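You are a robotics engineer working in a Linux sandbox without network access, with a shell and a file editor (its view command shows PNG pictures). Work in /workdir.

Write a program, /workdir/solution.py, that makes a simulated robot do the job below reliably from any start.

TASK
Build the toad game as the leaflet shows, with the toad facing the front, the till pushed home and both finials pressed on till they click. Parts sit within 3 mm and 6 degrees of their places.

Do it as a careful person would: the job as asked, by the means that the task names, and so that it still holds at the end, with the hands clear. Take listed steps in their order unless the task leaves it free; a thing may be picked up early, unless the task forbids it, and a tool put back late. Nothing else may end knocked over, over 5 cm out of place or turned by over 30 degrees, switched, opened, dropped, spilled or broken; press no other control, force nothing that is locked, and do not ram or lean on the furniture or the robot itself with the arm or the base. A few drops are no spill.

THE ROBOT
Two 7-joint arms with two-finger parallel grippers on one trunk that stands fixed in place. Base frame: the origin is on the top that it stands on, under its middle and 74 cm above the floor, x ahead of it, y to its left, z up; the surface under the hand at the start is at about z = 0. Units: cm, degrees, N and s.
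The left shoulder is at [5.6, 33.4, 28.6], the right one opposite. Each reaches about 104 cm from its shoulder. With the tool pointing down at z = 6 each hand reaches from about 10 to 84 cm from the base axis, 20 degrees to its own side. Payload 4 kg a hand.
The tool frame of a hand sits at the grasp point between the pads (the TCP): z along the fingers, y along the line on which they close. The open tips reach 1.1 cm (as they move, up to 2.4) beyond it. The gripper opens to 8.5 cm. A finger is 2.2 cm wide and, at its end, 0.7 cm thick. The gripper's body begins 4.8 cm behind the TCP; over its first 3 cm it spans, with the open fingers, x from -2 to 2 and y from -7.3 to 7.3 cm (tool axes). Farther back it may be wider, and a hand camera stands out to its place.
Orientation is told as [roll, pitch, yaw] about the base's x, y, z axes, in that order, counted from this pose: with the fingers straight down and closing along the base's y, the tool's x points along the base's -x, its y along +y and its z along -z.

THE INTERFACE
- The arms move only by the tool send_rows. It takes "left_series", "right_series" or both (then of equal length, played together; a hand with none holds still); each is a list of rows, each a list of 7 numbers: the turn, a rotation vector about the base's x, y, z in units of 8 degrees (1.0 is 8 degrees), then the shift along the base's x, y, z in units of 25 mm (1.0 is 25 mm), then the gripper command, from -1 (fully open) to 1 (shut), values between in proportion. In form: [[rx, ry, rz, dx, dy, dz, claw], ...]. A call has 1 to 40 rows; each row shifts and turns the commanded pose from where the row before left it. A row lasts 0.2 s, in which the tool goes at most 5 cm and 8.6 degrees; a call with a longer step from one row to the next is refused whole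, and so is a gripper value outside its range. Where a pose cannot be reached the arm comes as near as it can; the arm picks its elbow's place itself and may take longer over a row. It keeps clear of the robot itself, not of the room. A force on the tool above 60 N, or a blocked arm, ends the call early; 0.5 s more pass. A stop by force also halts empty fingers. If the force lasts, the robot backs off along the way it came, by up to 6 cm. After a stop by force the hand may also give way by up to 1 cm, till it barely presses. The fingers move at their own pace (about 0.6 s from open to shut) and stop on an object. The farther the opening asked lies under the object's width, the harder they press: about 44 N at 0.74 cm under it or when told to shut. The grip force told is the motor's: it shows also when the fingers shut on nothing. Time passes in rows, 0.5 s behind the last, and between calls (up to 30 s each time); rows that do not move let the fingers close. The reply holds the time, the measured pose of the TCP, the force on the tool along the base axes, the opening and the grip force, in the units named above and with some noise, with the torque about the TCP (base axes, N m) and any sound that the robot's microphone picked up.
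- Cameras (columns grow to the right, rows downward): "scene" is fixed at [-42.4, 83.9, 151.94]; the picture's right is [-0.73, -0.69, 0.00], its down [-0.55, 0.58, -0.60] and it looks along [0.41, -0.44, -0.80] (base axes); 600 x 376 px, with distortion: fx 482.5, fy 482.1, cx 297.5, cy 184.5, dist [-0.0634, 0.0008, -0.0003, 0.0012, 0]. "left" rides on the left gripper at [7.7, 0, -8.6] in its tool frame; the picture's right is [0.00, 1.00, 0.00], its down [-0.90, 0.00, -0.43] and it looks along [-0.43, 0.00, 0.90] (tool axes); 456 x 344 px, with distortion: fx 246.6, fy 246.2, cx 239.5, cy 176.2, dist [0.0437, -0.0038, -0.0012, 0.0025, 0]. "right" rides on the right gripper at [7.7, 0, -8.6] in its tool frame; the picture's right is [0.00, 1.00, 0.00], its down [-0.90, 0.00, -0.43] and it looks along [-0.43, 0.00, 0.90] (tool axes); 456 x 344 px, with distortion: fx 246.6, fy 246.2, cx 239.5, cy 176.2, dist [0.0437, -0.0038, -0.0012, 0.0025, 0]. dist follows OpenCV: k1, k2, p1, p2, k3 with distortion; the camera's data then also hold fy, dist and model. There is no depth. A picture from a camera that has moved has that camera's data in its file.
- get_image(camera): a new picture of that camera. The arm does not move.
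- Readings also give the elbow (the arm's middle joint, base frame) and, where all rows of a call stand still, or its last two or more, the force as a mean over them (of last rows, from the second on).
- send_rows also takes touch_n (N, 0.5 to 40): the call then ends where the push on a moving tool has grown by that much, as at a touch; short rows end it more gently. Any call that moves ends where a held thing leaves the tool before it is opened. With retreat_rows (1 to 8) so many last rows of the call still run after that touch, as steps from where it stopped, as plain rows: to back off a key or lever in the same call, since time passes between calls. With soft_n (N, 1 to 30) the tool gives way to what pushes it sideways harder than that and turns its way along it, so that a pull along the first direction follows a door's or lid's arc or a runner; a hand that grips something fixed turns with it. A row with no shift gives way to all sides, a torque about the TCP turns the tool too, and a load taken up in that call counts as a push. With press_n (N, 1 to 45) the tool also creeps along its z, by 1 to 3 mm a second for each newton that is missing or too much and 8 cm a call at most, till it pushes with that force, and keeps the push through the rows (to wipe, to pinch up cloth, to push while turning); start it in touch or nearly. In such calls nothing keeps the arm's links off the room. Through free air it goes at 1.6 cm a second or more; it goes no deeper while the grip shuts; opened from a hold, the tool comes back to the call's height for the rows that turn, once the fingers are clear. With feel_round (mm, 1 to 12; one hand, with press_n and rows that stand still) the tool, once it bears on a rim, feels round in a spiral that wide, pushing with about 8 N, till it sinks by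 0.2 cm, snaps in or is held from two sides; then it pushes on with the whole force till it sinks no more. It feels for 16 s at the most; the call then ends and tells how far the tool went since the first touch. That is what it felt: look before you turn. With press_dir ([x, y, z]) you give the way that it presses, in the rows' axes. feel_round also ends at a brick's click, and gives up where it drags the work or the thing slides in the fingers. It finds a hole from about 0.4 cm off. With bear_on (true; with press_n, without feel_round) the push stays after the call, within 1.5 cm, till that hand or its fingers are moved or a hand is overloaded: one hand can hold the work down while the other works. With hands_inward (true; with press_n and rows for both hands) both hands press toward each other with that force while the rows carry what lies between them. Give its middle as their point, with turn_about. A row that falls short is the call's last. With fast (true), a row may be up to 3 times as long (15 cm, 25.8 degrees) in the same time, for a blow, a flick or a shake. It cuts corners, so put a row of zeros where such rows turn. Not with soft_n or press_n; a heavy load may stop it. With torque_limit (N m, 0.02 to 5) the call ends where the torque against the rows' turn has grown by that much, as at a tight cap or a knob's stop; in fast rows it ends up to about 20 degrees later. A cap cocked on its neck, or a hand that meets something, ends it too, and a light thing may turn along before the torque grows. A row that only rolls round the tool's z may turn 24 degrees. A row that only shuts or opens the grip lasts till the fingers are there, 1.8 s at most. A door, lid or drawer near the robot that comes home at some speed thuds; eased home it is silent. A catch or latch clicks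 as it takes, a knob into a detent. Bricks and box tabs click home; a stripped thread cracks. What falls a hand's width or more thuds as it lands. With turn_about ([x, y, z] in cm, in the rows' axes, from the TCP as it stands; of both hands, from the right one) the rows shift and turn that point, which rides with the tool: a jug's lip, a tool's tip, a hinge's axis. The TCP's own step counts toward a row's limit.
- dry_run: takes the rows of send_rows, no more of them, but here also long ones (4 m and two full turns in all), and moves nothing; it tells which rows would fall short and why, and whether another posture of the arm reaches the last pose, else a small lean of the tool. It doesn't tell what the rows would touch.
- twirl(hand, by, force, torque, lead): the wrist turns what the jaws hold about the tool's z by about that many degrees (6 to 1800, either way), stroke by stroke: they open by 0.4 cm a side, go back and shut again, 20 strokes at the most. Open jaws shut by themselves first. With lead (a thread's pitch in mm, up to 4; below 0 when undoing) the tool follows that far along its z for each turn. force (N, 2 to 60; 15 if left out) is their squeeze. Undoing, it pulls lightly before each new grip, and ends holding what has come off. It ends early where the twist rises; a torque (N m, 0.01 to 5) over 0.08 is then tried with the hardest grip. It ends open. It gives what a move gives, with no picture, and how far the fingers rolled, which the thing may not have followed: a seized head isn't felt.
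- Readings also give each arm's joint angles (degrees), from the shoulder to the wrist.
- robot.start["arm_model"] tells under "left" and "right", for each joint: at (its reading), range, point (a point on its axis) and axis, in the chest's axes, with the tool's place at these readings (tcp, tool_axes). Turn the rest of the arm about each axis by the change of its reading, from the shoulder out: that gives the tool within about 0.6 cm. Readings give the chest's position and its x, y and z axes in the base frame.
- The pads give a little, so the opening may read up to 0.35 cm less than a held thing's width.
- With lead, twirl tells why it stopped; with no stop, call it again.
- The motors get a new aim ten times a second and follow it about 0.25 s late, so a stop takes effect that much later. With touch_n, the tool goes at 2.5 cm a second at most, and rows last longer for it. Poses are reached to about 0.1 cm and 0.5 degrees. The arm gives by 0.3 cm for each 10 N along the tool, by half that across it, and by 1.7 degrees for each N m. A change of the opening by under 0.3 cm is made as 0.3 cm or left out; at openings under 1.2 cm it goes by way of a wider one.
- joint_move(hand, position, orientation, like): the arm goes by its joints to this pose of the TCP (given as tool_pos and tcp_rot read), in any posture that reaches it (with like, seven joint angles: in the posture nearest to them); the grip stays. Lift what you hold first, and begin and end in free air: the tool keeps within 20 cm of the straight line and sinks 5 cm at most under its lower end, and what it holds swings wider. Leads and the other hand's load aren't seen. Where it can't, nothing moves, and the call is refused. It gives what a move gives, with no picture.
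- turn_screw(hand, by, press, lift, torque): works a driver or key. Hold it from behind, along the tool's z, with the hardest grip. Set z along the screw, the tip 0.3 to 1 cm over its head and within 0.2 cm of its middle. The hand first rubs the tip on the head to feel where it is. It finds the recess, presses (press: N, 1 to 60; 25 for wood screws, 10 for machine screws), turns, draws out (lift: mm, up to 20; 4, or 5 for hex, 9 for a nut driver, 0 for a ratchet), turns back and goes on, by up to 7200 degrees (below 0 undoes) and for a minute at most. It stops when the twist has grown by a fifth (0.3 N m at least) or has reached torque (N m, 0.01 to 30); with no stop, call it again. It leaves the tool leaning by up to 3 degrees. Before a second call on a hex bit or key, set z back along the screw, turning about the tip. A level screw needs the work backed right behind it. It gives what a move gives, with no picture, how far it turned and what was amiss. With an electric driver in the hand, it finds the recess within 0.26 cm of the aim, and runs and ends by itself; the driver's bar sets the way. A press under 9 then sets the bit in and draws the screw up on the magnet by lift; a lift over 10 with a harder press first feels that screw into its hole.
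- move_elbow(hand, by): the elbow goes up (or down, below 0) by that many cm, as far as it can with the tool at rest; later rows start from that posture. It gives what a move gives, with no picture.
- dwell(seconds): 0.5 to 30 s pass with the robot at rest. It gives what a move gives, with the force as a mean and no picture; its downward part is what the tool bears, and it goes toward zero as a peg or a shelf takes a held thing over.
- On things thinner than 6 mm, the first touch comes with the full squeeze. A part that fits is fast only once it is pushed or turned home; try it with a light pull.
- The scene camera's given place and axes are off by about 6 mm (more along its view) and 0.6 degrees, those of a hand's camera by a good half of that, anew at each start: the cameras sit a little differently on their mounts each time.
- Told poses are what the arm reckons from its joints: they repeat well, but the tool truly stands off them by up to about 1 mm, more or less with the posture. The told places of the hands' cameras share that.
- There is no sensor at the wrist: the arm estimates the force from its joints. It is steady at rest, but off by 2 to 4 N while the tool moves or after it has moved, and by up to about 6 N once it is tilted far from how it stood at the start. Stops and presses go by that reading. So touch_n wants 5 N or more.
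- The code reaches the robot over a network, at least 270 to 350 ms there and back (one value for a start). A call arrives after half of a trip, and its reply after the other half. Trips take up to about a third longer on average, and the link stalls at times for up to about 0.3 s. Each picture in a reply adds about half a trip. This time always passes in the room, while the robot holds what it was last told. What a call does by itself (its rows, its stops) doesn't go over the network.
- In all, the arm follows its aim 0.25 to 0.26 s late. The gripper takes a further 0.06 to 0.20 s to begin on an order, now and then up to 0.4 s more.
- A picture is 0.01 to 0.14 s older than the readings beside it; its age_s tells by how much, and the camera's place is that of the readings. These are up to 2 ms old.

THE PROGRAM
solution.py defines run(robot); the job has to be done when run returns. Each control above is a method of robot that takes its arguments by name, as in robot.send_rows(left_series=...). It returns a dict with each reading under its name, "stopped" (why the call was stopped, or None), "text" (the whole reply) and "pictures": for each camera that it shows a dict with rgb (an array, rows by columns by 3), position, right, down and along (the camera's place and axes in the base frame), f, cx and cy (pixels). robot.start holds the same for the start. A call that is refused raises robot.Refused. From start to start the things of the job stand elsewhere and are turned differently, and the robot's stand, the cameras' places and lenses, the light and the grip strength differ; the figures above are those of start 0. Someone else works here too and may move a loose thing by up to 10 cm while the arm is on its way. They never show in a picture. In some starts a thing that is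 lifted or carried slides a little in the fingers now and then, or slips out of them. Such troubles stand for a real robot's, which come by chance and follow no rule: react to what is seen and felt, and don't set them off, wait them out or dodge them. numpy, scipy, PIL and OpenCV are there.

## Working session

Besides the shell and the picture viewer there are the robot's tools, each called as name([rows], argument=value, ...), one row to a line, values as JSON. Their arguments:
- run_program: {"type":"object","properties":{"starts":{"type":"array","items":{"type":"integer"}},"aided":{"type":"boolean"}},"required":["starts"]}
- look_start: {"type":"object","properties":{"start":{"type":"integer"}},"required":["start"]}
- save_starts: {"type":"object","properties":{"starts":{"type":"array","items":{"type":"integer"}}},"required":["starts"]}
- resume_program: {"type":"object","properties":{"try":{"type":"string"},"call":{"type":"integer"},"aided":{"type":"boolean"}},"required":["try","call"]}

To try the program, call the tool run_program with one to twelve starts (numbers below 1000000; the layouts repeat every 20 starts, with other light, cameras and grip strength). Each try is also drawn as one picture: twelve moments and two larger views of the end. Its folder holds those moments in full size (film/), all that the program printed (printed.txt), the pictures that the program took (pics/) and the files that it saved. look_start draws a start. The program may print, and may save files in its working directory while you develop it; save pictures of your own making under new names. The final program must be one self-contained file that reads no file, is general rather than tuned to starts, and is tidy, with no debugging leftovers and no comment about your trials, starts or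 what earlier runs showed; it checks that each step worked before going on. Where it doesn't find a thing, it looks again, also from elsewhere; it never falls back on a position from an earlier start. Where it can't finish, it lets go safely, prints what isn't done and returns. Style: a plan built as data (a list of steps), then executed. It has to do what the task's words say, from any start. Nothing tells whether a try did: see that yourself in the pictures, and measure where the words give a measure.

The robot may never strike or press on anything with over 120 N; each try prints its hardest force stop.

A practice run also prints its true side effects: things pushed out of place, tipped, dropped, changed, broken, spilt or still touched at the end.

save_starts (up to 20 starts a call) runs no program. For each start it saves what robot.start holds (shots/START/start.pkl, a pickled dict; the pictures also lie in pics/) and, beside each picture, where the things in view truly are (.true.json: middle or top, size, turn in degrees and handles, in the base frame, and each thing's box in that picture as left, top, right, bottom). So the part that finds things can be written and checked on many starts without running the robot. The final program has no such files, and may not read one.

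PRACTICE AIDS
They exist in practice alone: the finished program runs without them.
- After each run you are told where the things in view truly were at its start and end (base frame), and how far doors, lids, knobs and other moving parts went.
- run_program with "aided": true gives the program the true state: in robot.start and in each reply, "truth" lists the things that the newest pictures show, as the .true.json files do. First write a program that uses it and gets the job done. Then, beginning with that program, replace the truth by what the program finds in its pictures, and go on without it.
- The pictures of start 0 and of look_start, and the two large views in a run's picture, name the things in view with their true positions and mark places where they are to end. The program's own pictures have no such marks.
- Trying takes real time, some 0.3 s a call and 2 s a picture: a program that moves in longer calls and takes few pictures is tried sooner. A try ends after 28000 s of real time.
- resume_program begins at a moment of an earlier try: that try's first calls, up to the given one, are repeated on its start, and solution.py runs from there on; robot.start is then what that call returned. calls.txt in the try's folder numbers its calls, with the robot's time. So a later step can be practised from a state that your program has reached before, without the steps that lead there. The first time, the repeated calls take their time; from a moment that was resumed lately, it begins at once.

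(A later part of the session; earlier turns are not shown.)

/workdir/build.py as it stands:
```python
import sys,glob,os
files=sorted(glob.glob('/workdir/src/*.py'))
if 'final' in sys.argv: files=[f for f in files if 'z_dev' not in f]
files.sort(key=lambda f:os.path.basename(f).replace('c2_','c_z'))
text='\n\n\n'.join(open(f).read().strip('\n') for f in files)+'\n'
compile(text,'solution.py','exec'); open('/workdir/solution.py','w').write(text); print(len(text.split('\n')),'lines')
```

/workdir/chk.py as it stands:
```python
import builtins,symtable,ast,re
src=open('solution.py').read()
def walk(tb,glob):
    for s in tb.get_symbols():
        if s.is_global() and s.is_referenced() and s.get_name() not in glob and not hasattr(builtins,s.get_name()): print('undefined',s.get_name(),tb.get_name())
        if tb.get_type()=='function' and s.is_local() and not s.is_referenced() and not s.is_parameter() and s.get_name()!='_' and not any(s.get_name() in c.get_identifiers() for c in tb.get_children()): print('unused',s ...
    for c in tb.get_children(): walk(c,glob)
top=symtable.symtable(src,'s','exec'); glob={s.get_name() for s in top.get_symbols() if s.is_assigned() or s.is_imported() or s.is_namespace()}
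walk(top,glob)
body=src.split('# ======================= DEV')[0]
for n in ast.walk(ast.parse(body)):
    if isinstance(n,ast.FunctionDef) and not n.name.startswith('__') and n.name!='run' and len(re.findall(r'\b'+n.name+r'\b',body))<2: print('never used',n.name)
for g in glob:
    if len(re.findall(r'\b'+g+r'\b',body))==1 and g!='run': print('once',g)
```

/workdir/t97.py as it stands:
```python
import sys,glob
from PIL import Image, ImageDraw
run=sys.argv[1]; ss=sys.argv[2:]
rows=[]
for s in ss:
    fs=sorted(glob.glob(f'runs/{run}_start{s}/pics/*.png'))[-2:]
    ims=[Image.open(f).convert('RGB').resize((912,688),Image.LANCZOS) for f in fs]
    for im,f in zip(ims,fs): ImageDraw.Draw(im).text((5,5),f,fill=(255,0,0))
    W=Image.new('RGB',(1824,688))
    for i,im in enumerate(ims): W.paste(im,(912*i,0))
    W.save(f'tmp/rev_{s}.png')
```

```bash
cd /workdir && cp tmp/final_048pre.py solution.py && grep -E "PICK|SAY|FOUND|press|advance|salvage|find_parts" runs/048_start228/log.txt | cut -c1-220
```

```text
406#22    find_parts back wall[33.7 34.5 5.0]/0 side wall[33.7 29.0 4.6]/0 side wall[33.7 23.5 4.6]/0 (3.9s)
434#31    find_parts back wall[33.7 34.5 5.0]/0 side wall[33.7 29.0 4.6]/0 side wall[33.7 23.5 4.6]/0 till[26.3 -24.7 2.3]/0 finial[42.1 -30.0 2.4]/0 finial[42.2 -25.5 2.4]/0 bridge[51.2 0.1 1.9]/135 (3.1s)
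445#35    advance ======== toad True 
445#35 PICK bridge right g [31] 1.4 rough cost 6.3 open 3.0 [51.2 0.1 1.9] level lean 0
499#53    find_parts back wall[33.7 34.5 5.0]/0 side wall[33.7 29.0 4.6]/0 side wall[33.7 23.5 4.6]/0 till[26.3 -24.7 2.3]/0 finial[42.1 -30.0 2.4]/0 finial[42.2 -25.5 2.4]/0 bridge[51.1 4.1 2.0]/105 
499#53    advance ======== right bridge False (14.7s)
499#53 PICK bridge left g [27] 1.4 rough cost 7.2 open 3.0 [51.1 4.1 2.0] level lean 53
556#76    find_parts back wall[33.7 34.5 5.0]/0 side wall[33.7 29.0 4.6]/0 side wall[33.7 23.5 4.6]/0 till[26.3 -24.7 2.3]/0 finial[42.1 -30.0 2.4]/0 finial[42.2 -25.5 2.4]/0 bridge[50.7 3.8 1.9]/0 
556#76    advance ======== right bridge False (5.9s)
556#76 PICK bridge left g [1] 1.4  cost 1.0 open 3.0 [50.5 3.8 1.9] level lean 0
599#99 l press<set_in 3 press_n=10 feel_round=2 [26.58 1.28 11.17] e [-0.07 -0.35 0.65] 0.2 F [-1 -0 1] g 1.4  the left tool went since the first touch: [0.05, 0.35, -0.64] stopped in row 3 (left hand): it sank and bears
600#100 l press<set_in 1 [26.60 1.30 11.78] e [-0.02 -0.02 -0.01] 0.2 F [0 -1 -0] g 1.4 
619#113 l press<set_in 3 press_n=10 feel_round=2 [26.60 1.27 11.16] e [-0.09 -0.26 0.59] 0.3 F [-1 -0 1] g 1.4  the left tool went since the first touch: [0.1, 0.26, -0.6] stopped in row 3 (left hand): it sank and bears 
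620#114 l press<set_in 1 [26.60 1.24 11.81] e [0.00 0.03 -0.05] 0.1 F [-0 0 -1] g 1.4 
626#118 l deliver<advance 4 [26.59 1.17 14.22] e [0.00 0.04 -0.06] 0.1 F [-0 -1 -2] g 3.04 
627#119 l deliver<advance 3 [26.62 1.26 24.00] e [-0.03 -0.07 0.00] 0.1 F [-1 0 -2] g 3.04 
629#121 LOOK 26 l deliver<advance 
629#121    advance ======== right bridge True (1.2s)
634#124 l set_fingers<press_top 1 [26.51 0.98 17.65] e [-0.03 0.01 -0.05] 0.3 F [1 1 1] g 0.0 
641#127 l press<press_top 6 press_n=12 [26.54 0.90 12.56] e [0.00 -0.01 0.02] 0.2 F [-1 1 12] g 0.0 
642#128 l press<press_top 1 [26.47 0.93 12.70] e [0.07 -0.03 0.53] 0.0 F [1 -1 -0] g 0.0 
646#131 l press_top<<genexpr> 2 [26.44 0.98 14.09] e [0.06 -0.06 -0.01] 0.1 F [-1 1 -2] g 0.0 
647#132 l press_top<<genexpr> 3 [26.52 0.99 23.97] e [-0.05 -0.04 0.03] 0.1 F [0 -1 -2] g 0.0 
647#132    advance ======== right bridge True 
661#137 SAY The toad game is built.
```

```bash
cd /workdir && python build.py final && cmp solution.py tmp/final_048pre.py && echo same; python chk.py | grep -v unused; awk 'length>120' solution.py; grep -c -E "DEV|pickle|open\(" solution.py; cp solution.py tmp/final_049.py; rm -rf src_049; cp -r src src_049
```

```text
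2440 lines
same
0
```

run_program(starts=[400,401,402,403,404,405,406,407,408,409])

```text
start 400: the program ran to its end; ended at 877 s after 447 calls; force stops 0; side effects: none; picture: runs/049_start400/film.png
truly, at the start (base frame, cm): toad game cabinet middle [30.1, 14.0, 7.9], turned 175.0 degrees; back wall middle [34.0, 44.5, 5.0], turned 0.0 degrees; side wall middle [34.0, 39.0, 4.6], turned 0.0 degrees; side wall middle [34.0, 33.5, 4.6], turned 0.0 degrees; brass toad middle [35.9, -7.6, 3.5], turned 39.0 degrees; brass mill middle [42.5, -6.0, 1.9], turned -90.0 degrees; brass bridge middle [36.7, -13.2, 2.7], turned 0.0 degrees; brass bridge middle [36.7, -18.4, 2.7], turned 0.0 degrees; score till middle [26.4, -11.4, 2.3], turned 179.0 degrees; brass finial middle [43.0, -14.5, 2.4], turned -90.0 degrees; brass finial middle [43.0, -19.0, 2.4], turned -90.0 degrees; toad game leaflet middle [58.9, -12.5, 13.3], turned -88.0 degrees; brass parts board middle [34.5, -12.0, 1.0], turned -90.0 degrees; wall board rack middle [34.0, 39.0, 1.1], turned -90.0 degrees
truly, at the end (base frame, cm): toad game cabinet middle [30.1, 13.9, 7.9], turned 175.0 degrees; back wall middle [29.4, 6.0, 11.2], turned -5.0 degrees; side wall middle [20.2, 14.7, 10.8], turned -95.0 degrees; side wall middle [39.9, 13.0, 10.8], turned -95.0 degrees; brass toad middle [29.9, 11.5, 9.1], turned 175.0 degrees; brass mill middle [30.4, 18.5, 8.8], turned -6.0 degrees; brass bridge middle [36.4, 17.5, 8.3], turned 175.0 degrees; brass bridge middle [24.5, 18.6, 8.3], turned -5.0 degrees; score till middle [30.6, 21.2, 2.9], turned 175.0 degrees; brass finial middle [39.2, 5.1, 16.6], turned 30.0 degrees; brass finial middle [19.5, 6.9, 16.6], turned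 8.0 degrees; wall board rack middle [34.0, 39.0, 1.1], turned -90.0 degrees
The toad game is built.

start 401: the program ran to its end; ended at 809 s after 426 calls; force stops 0; side effects: none; picture: runs/049_start401/film.png
truly, at the start (base frame, cm): toad game cabinet middle [37.2, 11.1, 7.9], turned 4.0 degrees; back wall middle [34.0, 39.5, 5.0], turned 0.0 degrees; side wall middle [34.0, 34.0, 4.6], turned 0.0 degrees; side wall middle [34.0, 28.5, 4.6], turned 0.0 degrees; brass toad middle [36.6, -10.9, 3.5], turned -86.0 degrees; brass mill middle [43.0, -10.5, 1.9], turned -86.0 degrees; brass bridge middle [37.7, -18.1, 2.7], turned 4.0 degrees; brass bridge middle [38.1, -23.3, 2.7], turned 4.0 degrees; score till middle [29.0, -17.5, 2.3], turned -86.0 degrees; brass finial middle [44.1, -18.9, 2.4], turned -86.0 degrees; brass finial middle [44.4, -23.4, 2.4], turned -86.0 degrees; wall board rack middle [34.0, 34.0, 1.1], turned -90.0 degrees; brass parts board middle [35.5, -17.0, 1.0], turned -86.0 degrees; toad game leaflet middle [60.9, -22.7, 13.3], turned -90.0 degrees
truly, at the end (base frame, cm): toad game cabinet middle [37.2, 11.1, 7.9], turned 4.0 degrees; back wall middle [36.7, 19.1, 11.2], turned 4.0 degrees; side wall middle [47.0, 11.8, 10.8], turned 94.0 degrees; side wall middle [27.2, 10.6, 10.8], turned 94.0 degrees; brass toad middle [37.0, 13.6, 9.1], turned 4.0 degrees; brass mill middle [37.4, 6.5, 8.8], turned 5.0 degrees; brass bridge middle [31.5, 6.6, 8.3], turned 4.0 degrees; brass bridge middle [43.4, 7.4, 8.3], turned 3.0 degrees; score till middle [37.6, 3.9, 2.9], turned 4.0 degrees; brass finial middle [26.8, 18.4, 16.6], turned -18.0 degrees; brass finial middle [46.6, 19.6, 16.6], turned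 -167.0 degrees; wall board rack middle [34.0, 34.0, 1.1], turned -90.0 degrees
The toad game is built.

start 402: the program ran to its end; ended at 1429 s after 719 calls; force stops 0; side effects: none; picture: runs/049_start402/film.png
truly, at the start (base frame, cm): toad game cabinet middle [24.7, 15.4, 7.9], turned -174.0 degrees; back wall middle [29.0, 44.5, 5.0], turned 0.0 degrees; side wall middle [29.0, 39.0, 4.6], turned 0.0 degrees; side wall middle [29.0, 33.5, 4.6], turned 0.0 degrees; brass toad middle [30.9, -6.3, 3.5], turned -92.0 degrees; brass mill middle [37.3, -6.5, 1.9], turned -92.0 degrees; brass bridge middle [31.3, -13.5, 2.7], turned -2.0 degrees; brass bridge middle [32.0, -20.1, 2.7], turned 42.0 degrees; score till middle [22.7, -12.1, 2.3], turned -92.0 degrees; brass finial middle [37.4, -12.4, 1.9], turned 163.0 degrees; brass finial middle [37.5, -19.5, 2.4], turned -92.0 degrees; toad game leaflet middle [57.1, -19.0, 13.3], turned -88.0 degrees; brass parts board middle [29.2, -12.3, 1.0], turned -92.0 degrees; wall board rack middle [29.0, 39.0, 1.1], turned -90.0 degrees
truly, at the end (base frame, cm): toad game cabinet middle [24.7, 15.4, 7.9], turned -174.0 degrees; back wall middle [25.5, 7.5, 11.2], turned 6.0 degrees; side wall middle [34.5, 16.3, 10.8], turned -84.0 degrees; side wall middle [14.8, 14.4, 10.8], turned -84.0 degrees; brass toad middle [24.9, 13.0, 9.1], turned -174.0 degrees; brass mill middle [24.3, 20.0, 8.8], turned -175.0 degrees; brass bridge middle [30.2, 20.2, 8.3], turned -174.0 degrees; brass bridge middle [18.3, 19.0, 8.3], turned -174.0 degrees; score till middle [24.0, 22.6, 2.9], turned -174.0 degrees; brass finial middle [15.6, 6.5, 16.6], turned 139.0 degrees; brass finial middle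 [35.3, 8.5, 16.6], turned 164.0 degrees; wall board rack middle [29.0, 39.1, 1.1], turned -90.0 degrees; dispenser bottle middle [51.0, -85.0, 50.9], turned -90.0 degrees
right wall: it doesn't sit at the height of its seat
right wall: it doesn't sit at the height of its seat
right wall: the side wall can't be brought on as it is held
right wall: it doesn't sit at the height of its seat
The toad game is built.

start 403: the program ran to its end; ended at 801 s after 436 calls; force stops 0; side effects: none; picture: runs/049_start403/film.png
truly, at the start (base frame, cm): toad game cabinet middle [37.0, 8.6, 7.9], turned -15.0 degrees; back wall middle [34.0, 39.5, 5.0], turned 0.0 degrees; side wall middle [34.0, 34.0, 4.6], turned 0.0 degrees; side wall middle [34.0, 28.5, 4.6], turned 0.0 degrees; brass toad middle [36.1, -11.0, 3.5], turned -90.0 degrees; brass mill middle [42.5, -11.0, 1.9], turned -90.0 degrees; brass bridge middle [36.7, -18.2, 2.7], turned 0.0 degrees; brass bridge middle [35.2, -25.5, 2.7], turned -11.0 degrees; score till middle [25.9, -15.6, 2.3], turned 102.0 degrees; brass finial middle [41.8, -18.1, 1.9], turned -98.0 degrees; brass finial middle [43.0, -24.0, 2.4], turned -90.0 degrees; toad game leaflet middle [59.9, -27.3, 13.3], turned -90.0 degrees; wall board rack middle [34.0, 34.0, 1.1], turned -90.0 degrees; brass parts board middle [34.5, -17.0, 1.0], turned -90.0 degrees
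truly, at the end (base frame, cm): toad game cabinet middle [37.0, 8.6, 7.9], turned -16.0 degrees; back wall middle [39.2, 16.3, 11.2], turned -16.0 degrees; side wall middle [46.5, 6.0, 10.8], turned 74.0 degrees; side wall middle [27.5, 11.3, 10.8], turned 74.0 degrees; brass toad middle [37.6, 11.0, 9.1], turned -16.0 degrees; brass mill middle [35.8, 4.2, 8.8], turned 165.0 degrees; brass bridge middle [30.1, 6.2, 8.3], turned -16.0 degrees; brass bridge middle [41.6, 3.0, 8.3], turned -16.0 degrees; score till middle [35.1, 1.6, 2.9], turned -16.0 degrees; brass finial middle [48.6, 13.6, 16.6], turned -52.0 degrees; brass finial middle [29.6, 18.9, 16.6], turned -177.0 degrees; wall board rack middle [34.0, 34.0, 1.1], turned -90.0 degrees; toad game leaflet middle [59.9, -27.3, 13.3], turned -90.0 degrees
The toad game is built.

start 404: the program ran to its end; ended at 880 s after 461 calls; force stops 0; side effects: none; picture: runs/049_start404/film.png
truly, at the start (base frame, cm): toad game cabinet middle [29.3, 4.8, 7.9], turned 173.0 degrees; back wall middle [34.0, 34.5, 5.0], turned 0.0 degrees; side wall middle [34.0, 29.0, 4.6], turned 0.0 degrees; side wall middle [34.0, 23.5, 4.6], turned 0.0 degrees; brass toad middle [36.9, -15.6, 3.5], turned -89.0 degrees; brass mill middle [43.3, -15.4, 1.9], turned -89.0 degrees; brass bridge middle [37.7, -22.8, 2.7], turned 1.0 degrees; brass bridge middle [37.8, -28.0, 2.7], turned 1.0 degrees; score till middle [29.0, -21.8, 2.3], turned -89.0 degrees; brass finial middle [44.0, -23.9, 2.4], turned -89.0 degrees; brass finial middle [44.1, -28.4, 2.4], turned -89.0 degrees; toad game leaflet middle [59.6, -22.7, 13.3], turned -91.0 degrees; brass parts board middle [35.5, -21.6, 1.0],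 turned -89.0 degrees; wall board rack middle [34.0, 29.0, 1.1], turned -90.0 degrees
truly, at the end (base frame, cm): toad game cabinet middle [29.3, 4.7, 7.9], turned 173.0 degrees; back wall middle [28.3, -3.1, 11.2], turned 173.0 degrees; side wall middle [19.5, 5.9, 10.8], turned -97.0 degrees; side wall middle [39.2, 3.5, 10.8], turned -97.0 degrees; brass toad middle [29.0, 2.4, 9.1], turned 173.0 degrees; brass mill middle [29.9, 9.4, 8.8], turned -7.0 degrees; brass bridge middle [35.8, 8.2, 8.3], turned -7.0 degrees; brass bridge middle [23.9, 9.7, 8.3], turned -7.0 degrees; wall board rack middle [34.0, 29.0, 1.1], turned -90.0 degrees
right finial: the finial slipped out of the fingers
The toad game is built.

start 405: the program ran to its end; ended at 840 s after 424 calls; force stops 0; side effects: none; picture: runs/049_start405/film.png
truly, at the start (base frame, cm): toad game cabinet middle [30.9, 6.6, 7.9], turned -166.0 degrees; back wall middle [29.0, 39.5, 5.0], turned 0.0 degrees; side wall middle [29.0, 34.0, 4.6], turned 0.0 degrees; side wall middle [29.0, 28.5, 4.6], turned 0.0 degrees; brass toad middle [31.4, -12.9, 3.5], turned -81.0 degrees; brass mill middle [37.5, -11.0, 1.9], turned -90.0 degrees; brass bridge middle [33.5, -18.5, 2.7], turned -121.0 degrees; brass bridge middle [31.7, -23.4, 2.7], turned 0.0 degrees; score till middle [23.0, -17.0, 2.3], turned -90.0 degrees; brass finial middle [38.0, -19.5, 2.4], turned -90.0 degrees; brass finial middle [38.0, -24.0, 2.4], turned -90.0 degrees; toad game leaflet middle [55.7, -22.8, 13.3], turned -89.0 degrees; wall board rack middle [29.0, 34.0, 1.1], turned -90.0 degrees; brass parts board middle [29.5, -17.0, 1.0], turned -90.0 degrees
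truly, at the end (base frame, cm): toad game cabinet middle [30.9, 6.6, 7.9], turned -166.0 degrees; back wall middle [32.9, -1.0, 11.2], turned 14.0 degrees; side wall middle [21.3, 4.1, 10.8], turned -76.0 degrees; side wall middle [40.5, 9.0, 10.8], turned -76.0 degrees; brass toad middle [31.6, 4.3, 9.1], turned -166.0 degrees; brass mill middle [29.8, 11.1, 8.8], turned -166.0 degrees; brass bridge middle [35.7, 12.2, 8.3], turned 14.0 degrees; brass bridge middle [24.1, 9.2, 8.3], turned -166.0 degrees; score till middle [29.1, 13.7, 2.9], turned -166.0 degrees; brass finial middle [42.4, 1.4, 16.6], turned -170.0 degrees; wall board rack middle [29.0, 34.0, 1.1], turned -90.0 degrees; toad game leaflet middle [55.7, -22.8, 13.3], turned -89.0 degrees
The toad game is built.

start 406: the program ran to its end; ended at 992 s after 533 calls; force stops 0; side effects: none; picture: runs/049_start406/film.png
truly, at the start (base frame, cm): toad game cabinet middle [32.1, 9.0, 7.9], turned 178.0 degrees; back wall middle [34.0, 34.5, 5.0], turned 0.0 degrees; side wall middle [34.0, 29.0, 4.6], turned 0.0 degrees; side wall middle [34.0, 23.5, 4.6], turned 0.0 degrees; brass toad middle [37.7, -16.8, 3.5], turned -95.0 degrees; brass mill middle [44.1, -17.4, 1.9], turned -95.0 degrees; brass bridge middle [37.7, -24.0, 2.7], turned -5.0 degrees; brass bridge middle [36.9, -27.0, 2.7], turned -175.0 degrees; score till middle [29.1, -22.0, 2.3], turned -95.0 degrees; brass finial middle [43.8, -25.9, 2.4], turned -95.0 degrees; brass finial middle [43.4, -30.4, 2.4], turned -95.0 degrees; toad game leaflet middle [61.3, -24.8, 13.3], turned -91.0 degrees; brass parts board middle [35.6, -22.6, 1.0], turned -95.0 degrees; wall board rack middle [34.0, 29.0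, 1.1], turned -90.0 degrees
truly, at the end (base frame, cm): toad game cabinet middle [31.9, 5.9, 7.9], turned 178.0 degrees; back wall middle [31.7, -2.0, 11.2], turned -2.0 degrees; side wall middle [22.1, 6.3, 10.8], turned -92.0 degrees; side wall middle [41.7, 5.6, 10.8], turned -92.0 degrees; brass toad middle [31.8, 3.5, 9.1], turned 178.0 degrees; brass mill middle [32.0, 10.5, 8.8], turned -2.0 degrees; brass bridge middle [38.0, 9.9, 8.3], turned -2.0 degrees; brass bridge middle [26.1, 10.3, 8.3], turned -2.0 degrees; brass finial middle [21.7, -1.7, 16.6], turned 174.0 degrees; brass finial middle [41.5, -2.4, 16.6], turned 19.0 degrees; wall board rack middle [34.0, 28.9, 1.1], turned -90.0 degrees; brass parts board middle [35.6, -22.6, 1.0], turned -95.0 degrees
right bridge: the fingers didn't get hold of the bridge
right bridge: the fingers didn't get hold of the bridge
right finial: the fingers didn't get hold of the finial
The toad game is built.

start 407: the program ran to its end; ended at 982 s after 506 calls; force stops 0; side effects: none; picture: runs/049_start407/film.png
truly, at the start (base frame, cm): toad game cabinet middle [33.1, 4.6, 7.9], turned -153.0 degrees; back wall middle [34.0, 34.5, 5.0], turned 0.0 degrees; side wall middle [34.0, 29.0, 4.6], turned 0.0 degrees; side wall middle [34.0, 23.5, 4.6], turned 0.0 degrees; brass toad middle [36.1, -16.0, 3.5], turned -90.0 degrees; brass mill middle [42.5, -16.0, 1.9], turned -90.0 degrees; brass bridge middle [29.4, -30.1, 2.7], turned 176.0 degrees; brass bridge middle [36.5, -22.6, 2.7], turned -130.0 degrees; score till middle [28.0, -22.0, 2.3], turned -90.0 degrees; brass finial middle [43.8, -21.5, 1.9], turned 26.0 degrees; brass finial middle [43.0, -29.0, 2.4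], turned -90.0 degrees; toad game leaflet middle [60.9, -30.2, 13.3], turned -86.0 degrees; brass parts board middle [34.5, -22.0, 1.0], turned -90.0 degrees; wall board rack middle [34.0, 29.0, 1.1], turned -90.0 degrees
truly, at the end (base frame, cm): toad game cabinet middle [33.2, 4.6, 7.9], turned -153.0 degrees; back wall middle [36.8, -2.4, 11.2], turned 27.0 degrees; side wall middle [24.4, 0.1, 10.8], turned -63.0 degrees; side wall middle [42.1, 9.1, 10.8], turned -63.0 degrees; brass toad middle [34.3, 2.5, 9.1], turned -153.0 degrees; brass mill middle [31.0, 8.7, 8.8], turned 28.0 degrees; brass bridge middle [26.0, 5.6, 8.3], turned -153.0 degrees; brass bridge middle [36.6, 11.1, 8.3], turned -153.0 degrees; brass finial middle [45.6, 2.1, 16.6], turned -170.0 degrees; wall board rack middle [34.0, 29.0, 1.1], turned -90.0 degrees; toad game leaflet middle [60.9, -30.2, 13.3], turned -86.0 degrees
till: the till slipped out of the fingers
till: the till slipped out of the fingers
The toad game is built.

start 408: the program ran to its end; ended at 775 s after 426 calls; force stops 0; side effects: none; picture: runs/049_start408/film.png
truly, at the start (base frame, cm): toad game cabinet middle [31.3, 6.6, 7.9], turned -93.0 degrees; back wall middle [34.0, 34.5, 5.0], turned 0.0 degrees; side wall middle [34.0, 29.0, 4.6], turned 0.0 degrees; side wall middle [34.0, 23.5, 4.6], turned 0.0 degrees; brass toad middle [35.4, -16.8, 3.5], turned -91.0 degrees; brass mill middle [41.8, -17.0, 1.9], turned -91.0 degrees; brass bridge middle [35.9, -24.1, 2.7], turned -1.0 degrees; brass bridge middle [35.8, -29.3, 2.7], turned -1.0 degrees; score till middle [27.2, -22.7, 2.3], turned -91.0 degrees; brass finial middle [42.2, -25.5, 2.4], turned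 -91.0 degrees; brass finial middle [42.1, -30.0, 2.4], turned -91.0 degrees; brass parts board middle [33.7, -22.8, 1.0], turned -91.0 degrees; toad game leaflet middle [60.2, -30.5, 13.3], turned -95.0 degrees; wall board rack middle [34.0, 29.0, 1.1], turned -90.0 degrees
truly, at the end (base frame, cm): toad game cabinet middle [31.3, 6.6, 7.9], turned -93.0 degrees; back wall middle [39.2, 6.2, 11.2], turned 87.0 degrees; side wall middle [30.8, -3.3, 10.8], turned -3.0 degrees; side wall middle [31.9, 16.6, 10.8], turned -3.0 degrees; brass toad middle [33.6, 6.5, 9.1], turned -93.0 degrees; brass mill middle [26.7, 6.9, 8.8], turned 86.0 degrees; brass bridge middle [27.4, 12.9, 8.3], turned -93.0 degrees; brass bridge middle [26.7, 0.9, 8.3], turned 88.0 degrees; score till middle [24.0, 7.1, 2.9], turned -93.0 degrees; brass finial middle [39.7, 16.1, 16.6], turned -168.0 degrees; brass finial middle [38.6, -3.7, 16.6], turned 155.0 degrees; wall board rack middle [34.0, 29.0, 1.1], turned -90.0 degrees; toad game leaflet middle [60.2, -30.5, 13.3], turned -95.0 degrees; brass parts board middle [33.7, -22.8, 1.0], turned -91.0 degrees
The toad game is built.

start 409: the program ran to its end; ended at 1086 s after 546 calls; force stops 0; side effects: none; picture: runs/049_start409/film.png
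truly, at the start (base frame, cm): toad game cabinet middle [31.9, 0.4, 7.9], turned 5.0 degrees; back wall middle [29.0, 34.5, 5.0], turned 0.0 degrees; side wall middle [29.0, 29.0, 4.6], turned 0.0 degrees; side wall middle [29.0, 23.5, 4.6], turned 0.0 degrees; brass toad middle [31.1, -16.0, 3.5], turned -90.0 degrees; brass mill middle [37.5, -16.0, 1.9], turned -90.0 degrees; brass bridge middle [33.4, -23.2, 2.7], turned 108.0 degrees; brass bridge middle [31.7, -28.4, 2.7], turned 0.0 degrees; score till middle [23.0, -22.0, 2.3], turned -90.0 degrees; brass finial middle [37.5, -26.5, 1.9], turned -159.0 degrees; brass finial middle [37.7, -30.6, 2.0], turned 55.0 degrees; toad game leaflet middle [56.3, -22.2, 13.3], turned -89.0 degrees; brass parts board middle [29.5, -22.0, 1.0], turned -90.0 degrees; wall board rack middle [29.0, 29.0, 1.1], turned -90.0 degrees
truly, at the end (base frame, cm): toad game cabinet middle [31.9, 0.4, 7.9], turned 4.0 degrees; back wall middle [31.4, 8.3, 11.2], turned 4.0 degrees; side wall middle [41.8, 1.3, 10.8], turned 94.0 degrees; side wall middle [22.1, -0.3, 10.8], turned 94.0 degrees; brass toad middle [31.8, 2.9, 9.1], turned 4.0 degrees; brass mill middle [32.3, -4.1, 8.8], turned 4.0 degrees; brass bridge middle [26.3, -4.2, 8.3], turned -176.0 degrees; brass bridge middle [38.2, -3.2, 8.3], turned 4.0 degrees; score till middle [32.6, -6.8, 2.9], turned 4.0 degrees; brass finial middle [41.2, 9.1, 16.6], turned -134.0 degrees; brass finial middle [21.4, 7.6, 16.6], turned 36.0 degrees; wall board rack middle [29.0, 29.0, 1.1], turned -90.0 degrees
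till: the fingers didn't get hold of the till
The toad game is built.
```

```bash
cd /workdir && python t97.py 049 404 405 406 407 402 && ls runs/049_start402/pics/*.png | xargs -n1 basename | tr '\n' ' '
```

```text
000_left.png 000_right.png 000_scene.png 002_right.png 007_left.png 012_left.png 014_left.png 017_left.png 019_left.png 025_right.png 028_right.png 030_right.png 033_right.png 036_right.png 049_right.png 055_right.png 066_right.png 070_left.png 073_left.png 077_left.png 088_left.png 093_left.png 106_left.png 110_left.png 124_left.png 129_left.png 146_left.png 166_right.png 180_right.png 185_right.png 199_right.png 215_left.png 232_left.png 234_left.png 237_left.png 244_left.png 246_left.png 248_left.png 253_left.png 260_left.png 274_left.png 281_left.png 284_left.png 286_left.png 290_left.png 292_left.png 297_left.png 304_left.png 329_left.png 338_left.png 340_left.png 342_left.png 346_left.png 349_left.png 354_left.png 360_left.png 373_left.png 375_left.png 377_left.png 379_left.png 381_left.png 384_left.png 386_left.png 396_left.png 399_left.png 401_left.png 406_left.png 408_left.png 413_left.png 419_left.png 443_left.png 445_left.png 447_left.png 450_left.png 452_left.png 454_left.png 459_right.png 476_right.png 478_right.png 481_right.png 491_right.png 493_right.png 495_right.png 499_right.png 501_right.png 506_right.png 509_right.png 513_right.png 516_right.png 520_right.png 523_right.png 528_right.png 535_right.png 550_left.png 552_left.png 554_left.png 556_left.png 559_left.png 561_left.png 563_left.png 573_left.png 576_left.png 578_left.png 582_left.png 584_left.png 589_left.png 596_left.png 622_right.png 634_right.png 639_right.png 650_right.png 665_left.png 680_left.png 682_left.png 684_left.png 697_left.png 704_left.png 710_left.png 721_left.png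 734_right.png 742_right.png 745_right.png 748_right.png 754_right.png 756_right.png 762_right.png 775_left.png 777_left.png 
```

View /workdir/tmp/rev_404.png

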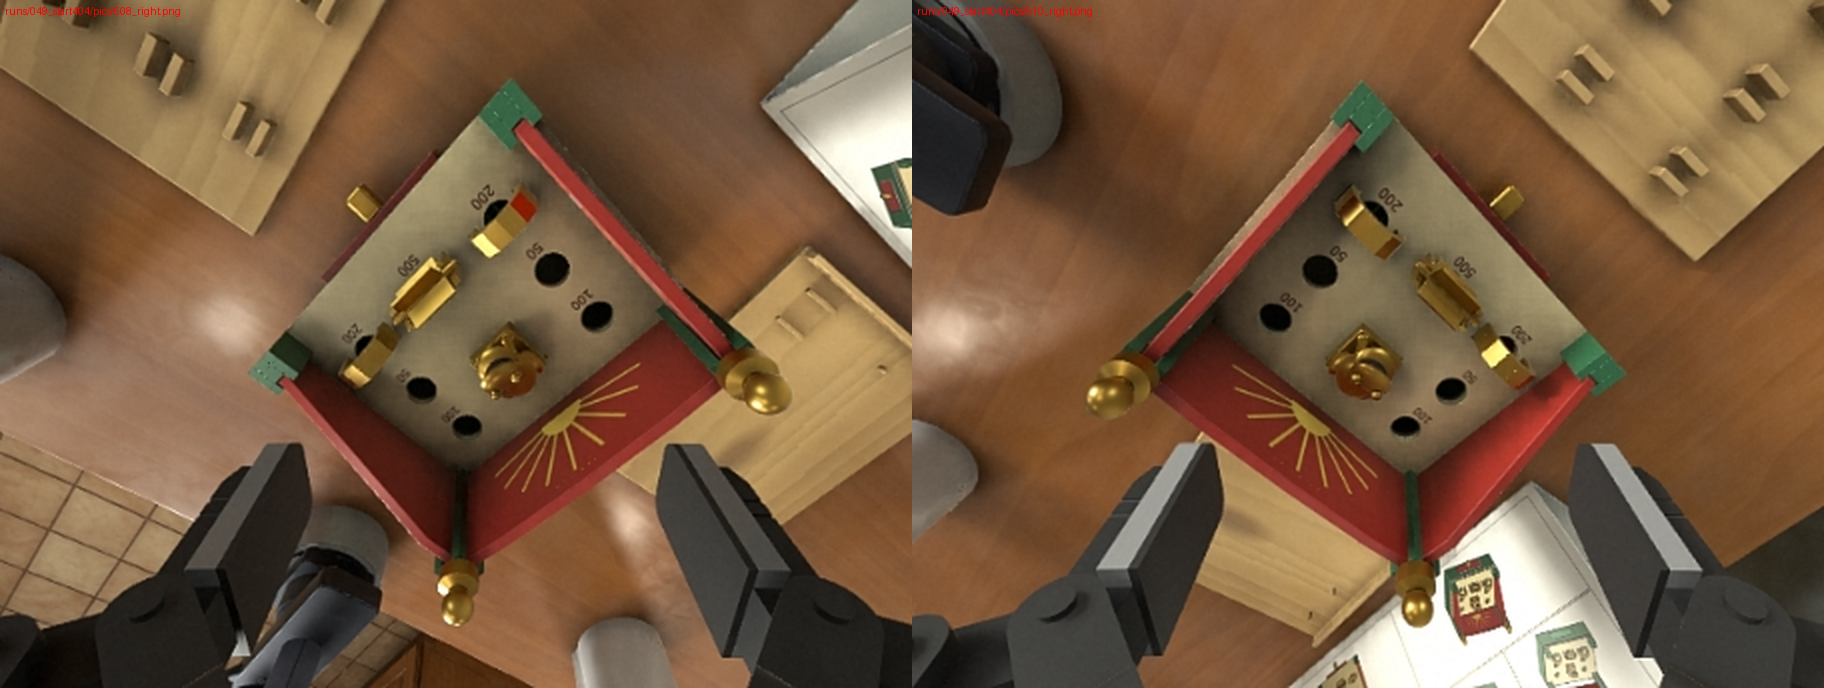

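View /workdir/tmp/rev_405.png

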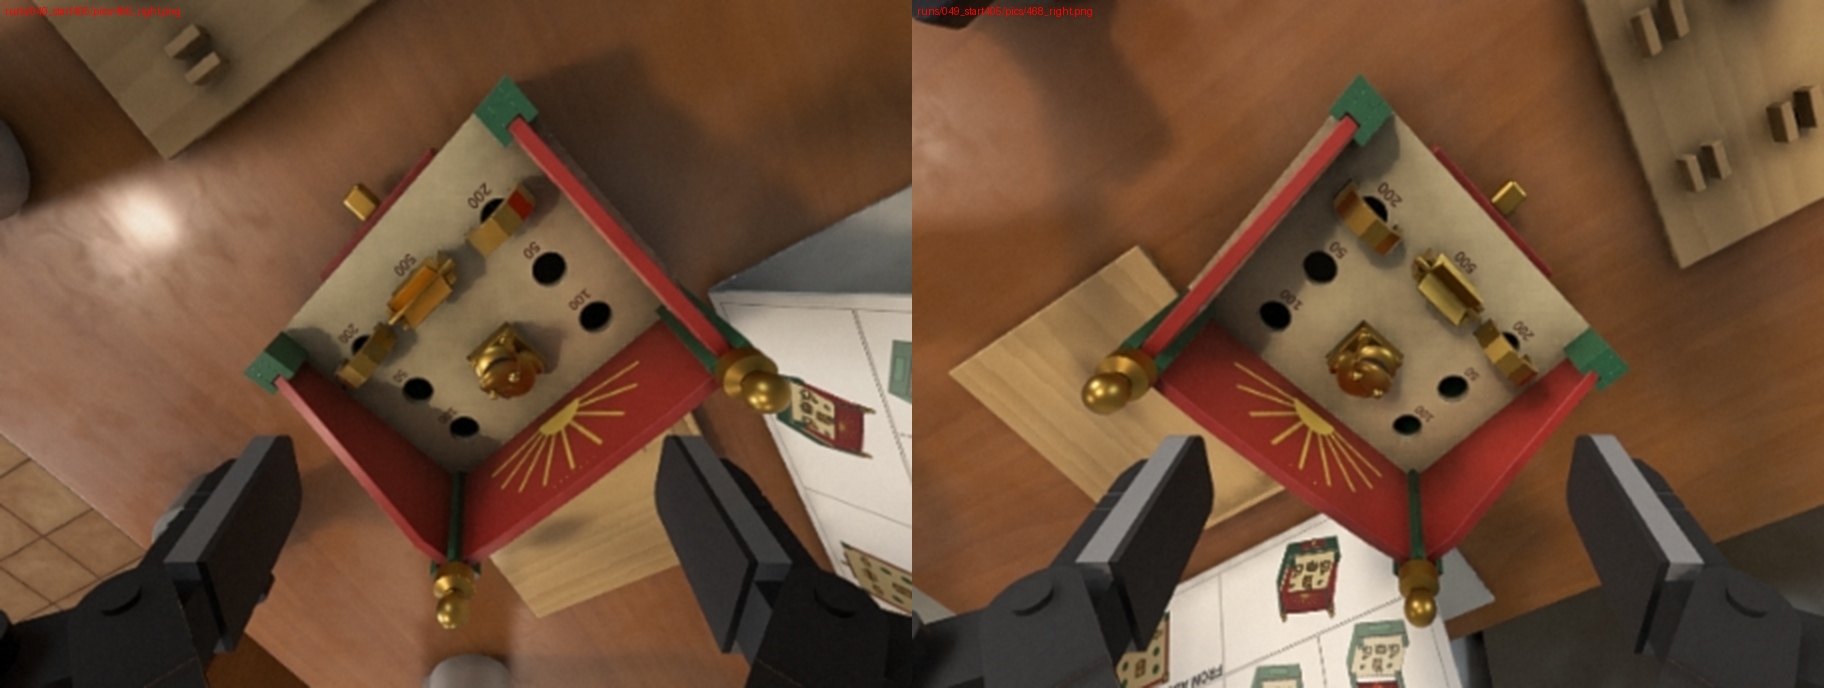

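View /workdir/tmp/rev_406.png

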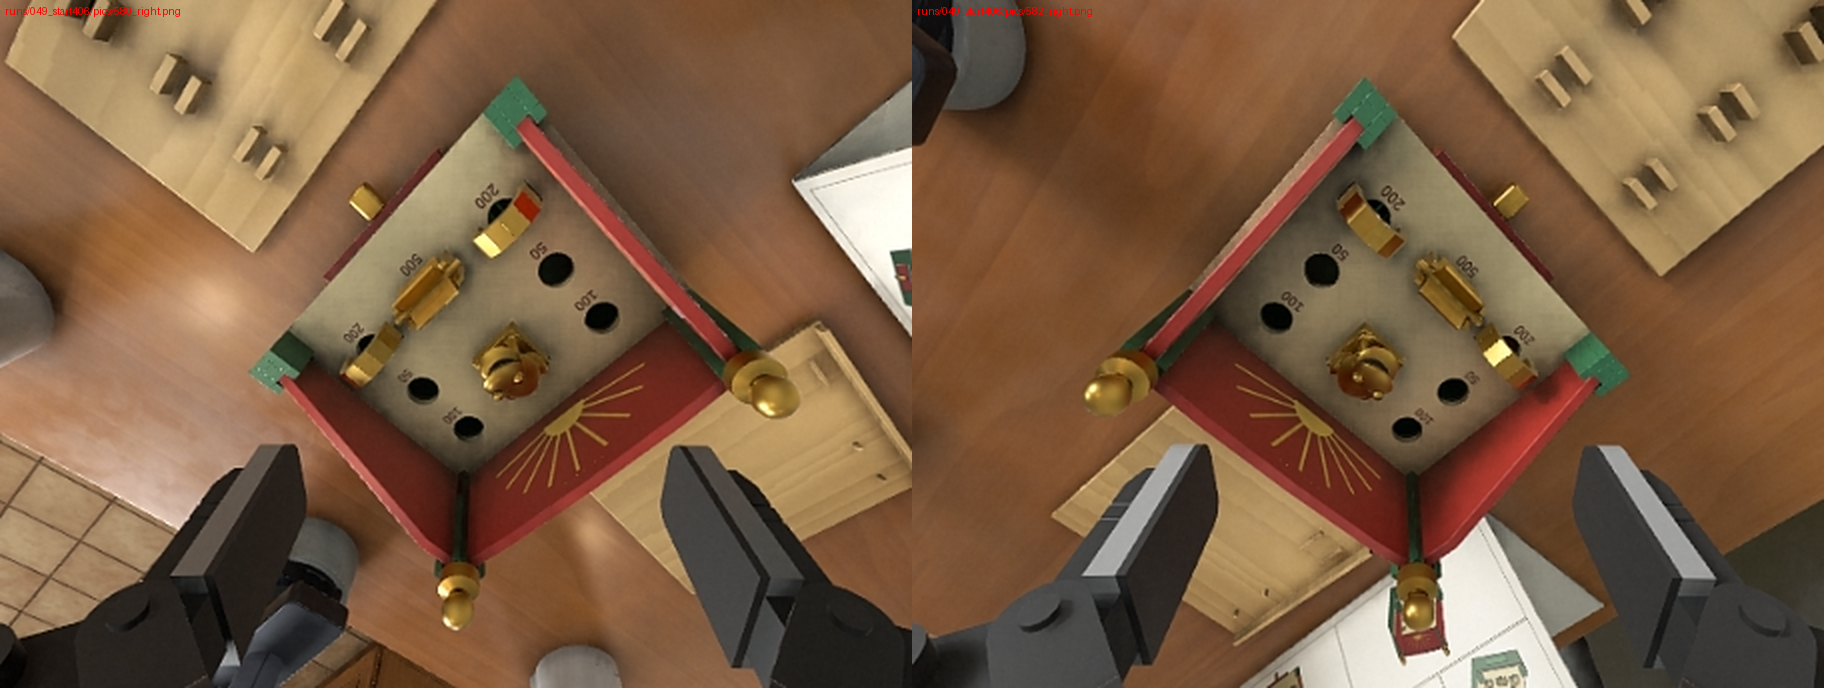

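View /workdir/tmp/rev_407.png

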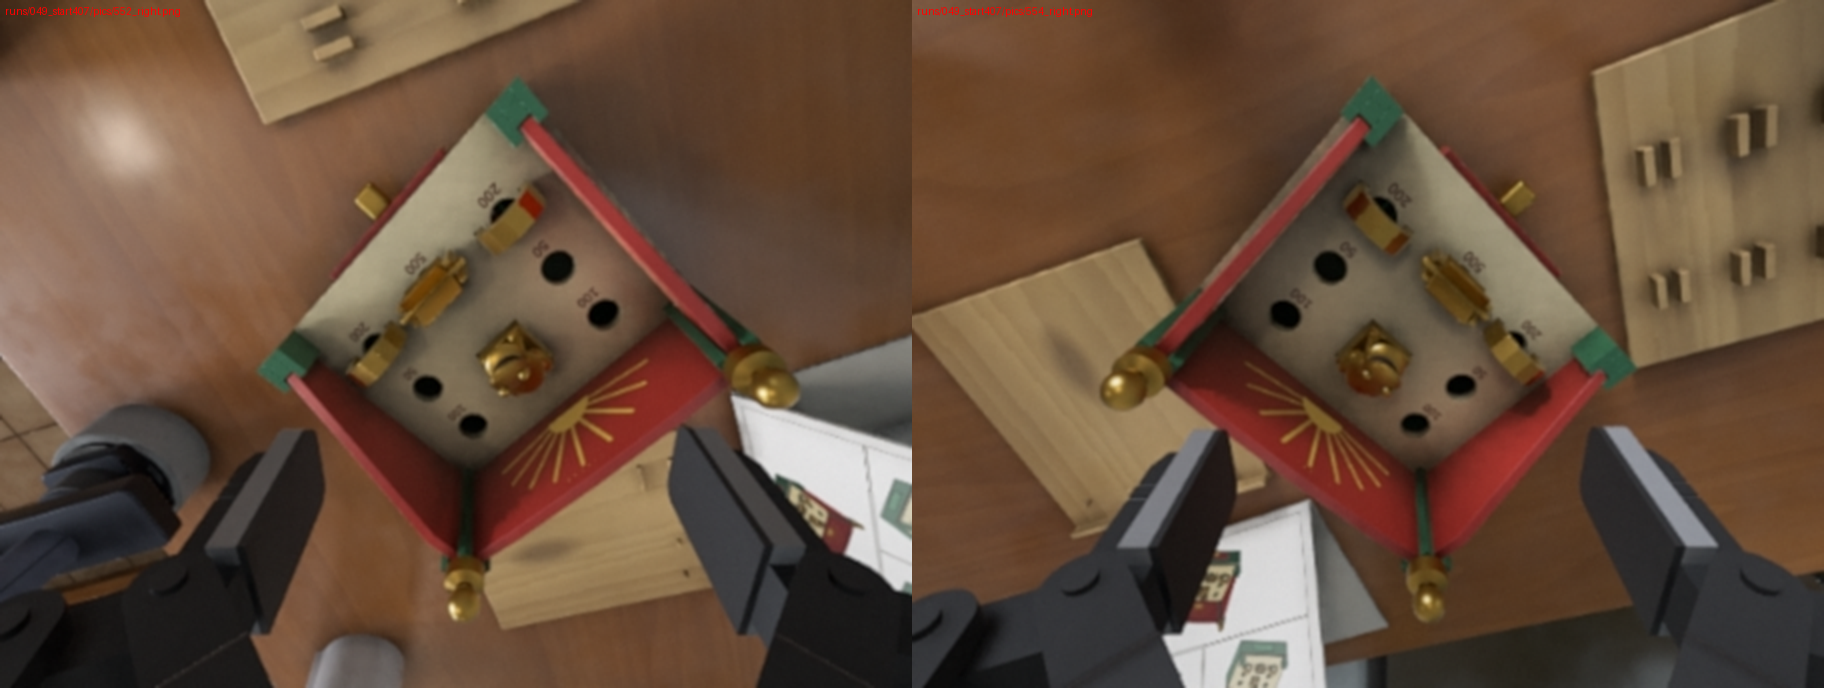

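```bash
cd /workdir && cat t140.py; python t140.py 049_start402 329 460 2>&1 | tail -3 || true
```

```text
import cv2,numpy as np,sys,glob,os
d=f'runs/{sys.argv[1]}/pics/'; lo,hi=int(sys.argv[2]),int(sys.argv[3]); ims=[]
for f in sorted(glob.glob(d+'*.png')):
    n=os.path.basename(f)[:-4]
    if lo<=int(n.split('_')[0])<=hi and 'scene' not in n:
        im=cv2.resize(cv2.imread(f)[20:280,60:400],None,fx=.92,fy=.92,interpolation=cv2.INTER_AREA); cv2.putText(im,n,(3,14),0,.5,(0,255,255),1); ims.append(im)
while len(ims)%6: ims.append(ims[0]*0)
cv2.imwrite('tmp/a.png',np.vstack([np.hstack(ims[i:i+6]) for i in range(0,len(ims),6)]))
```

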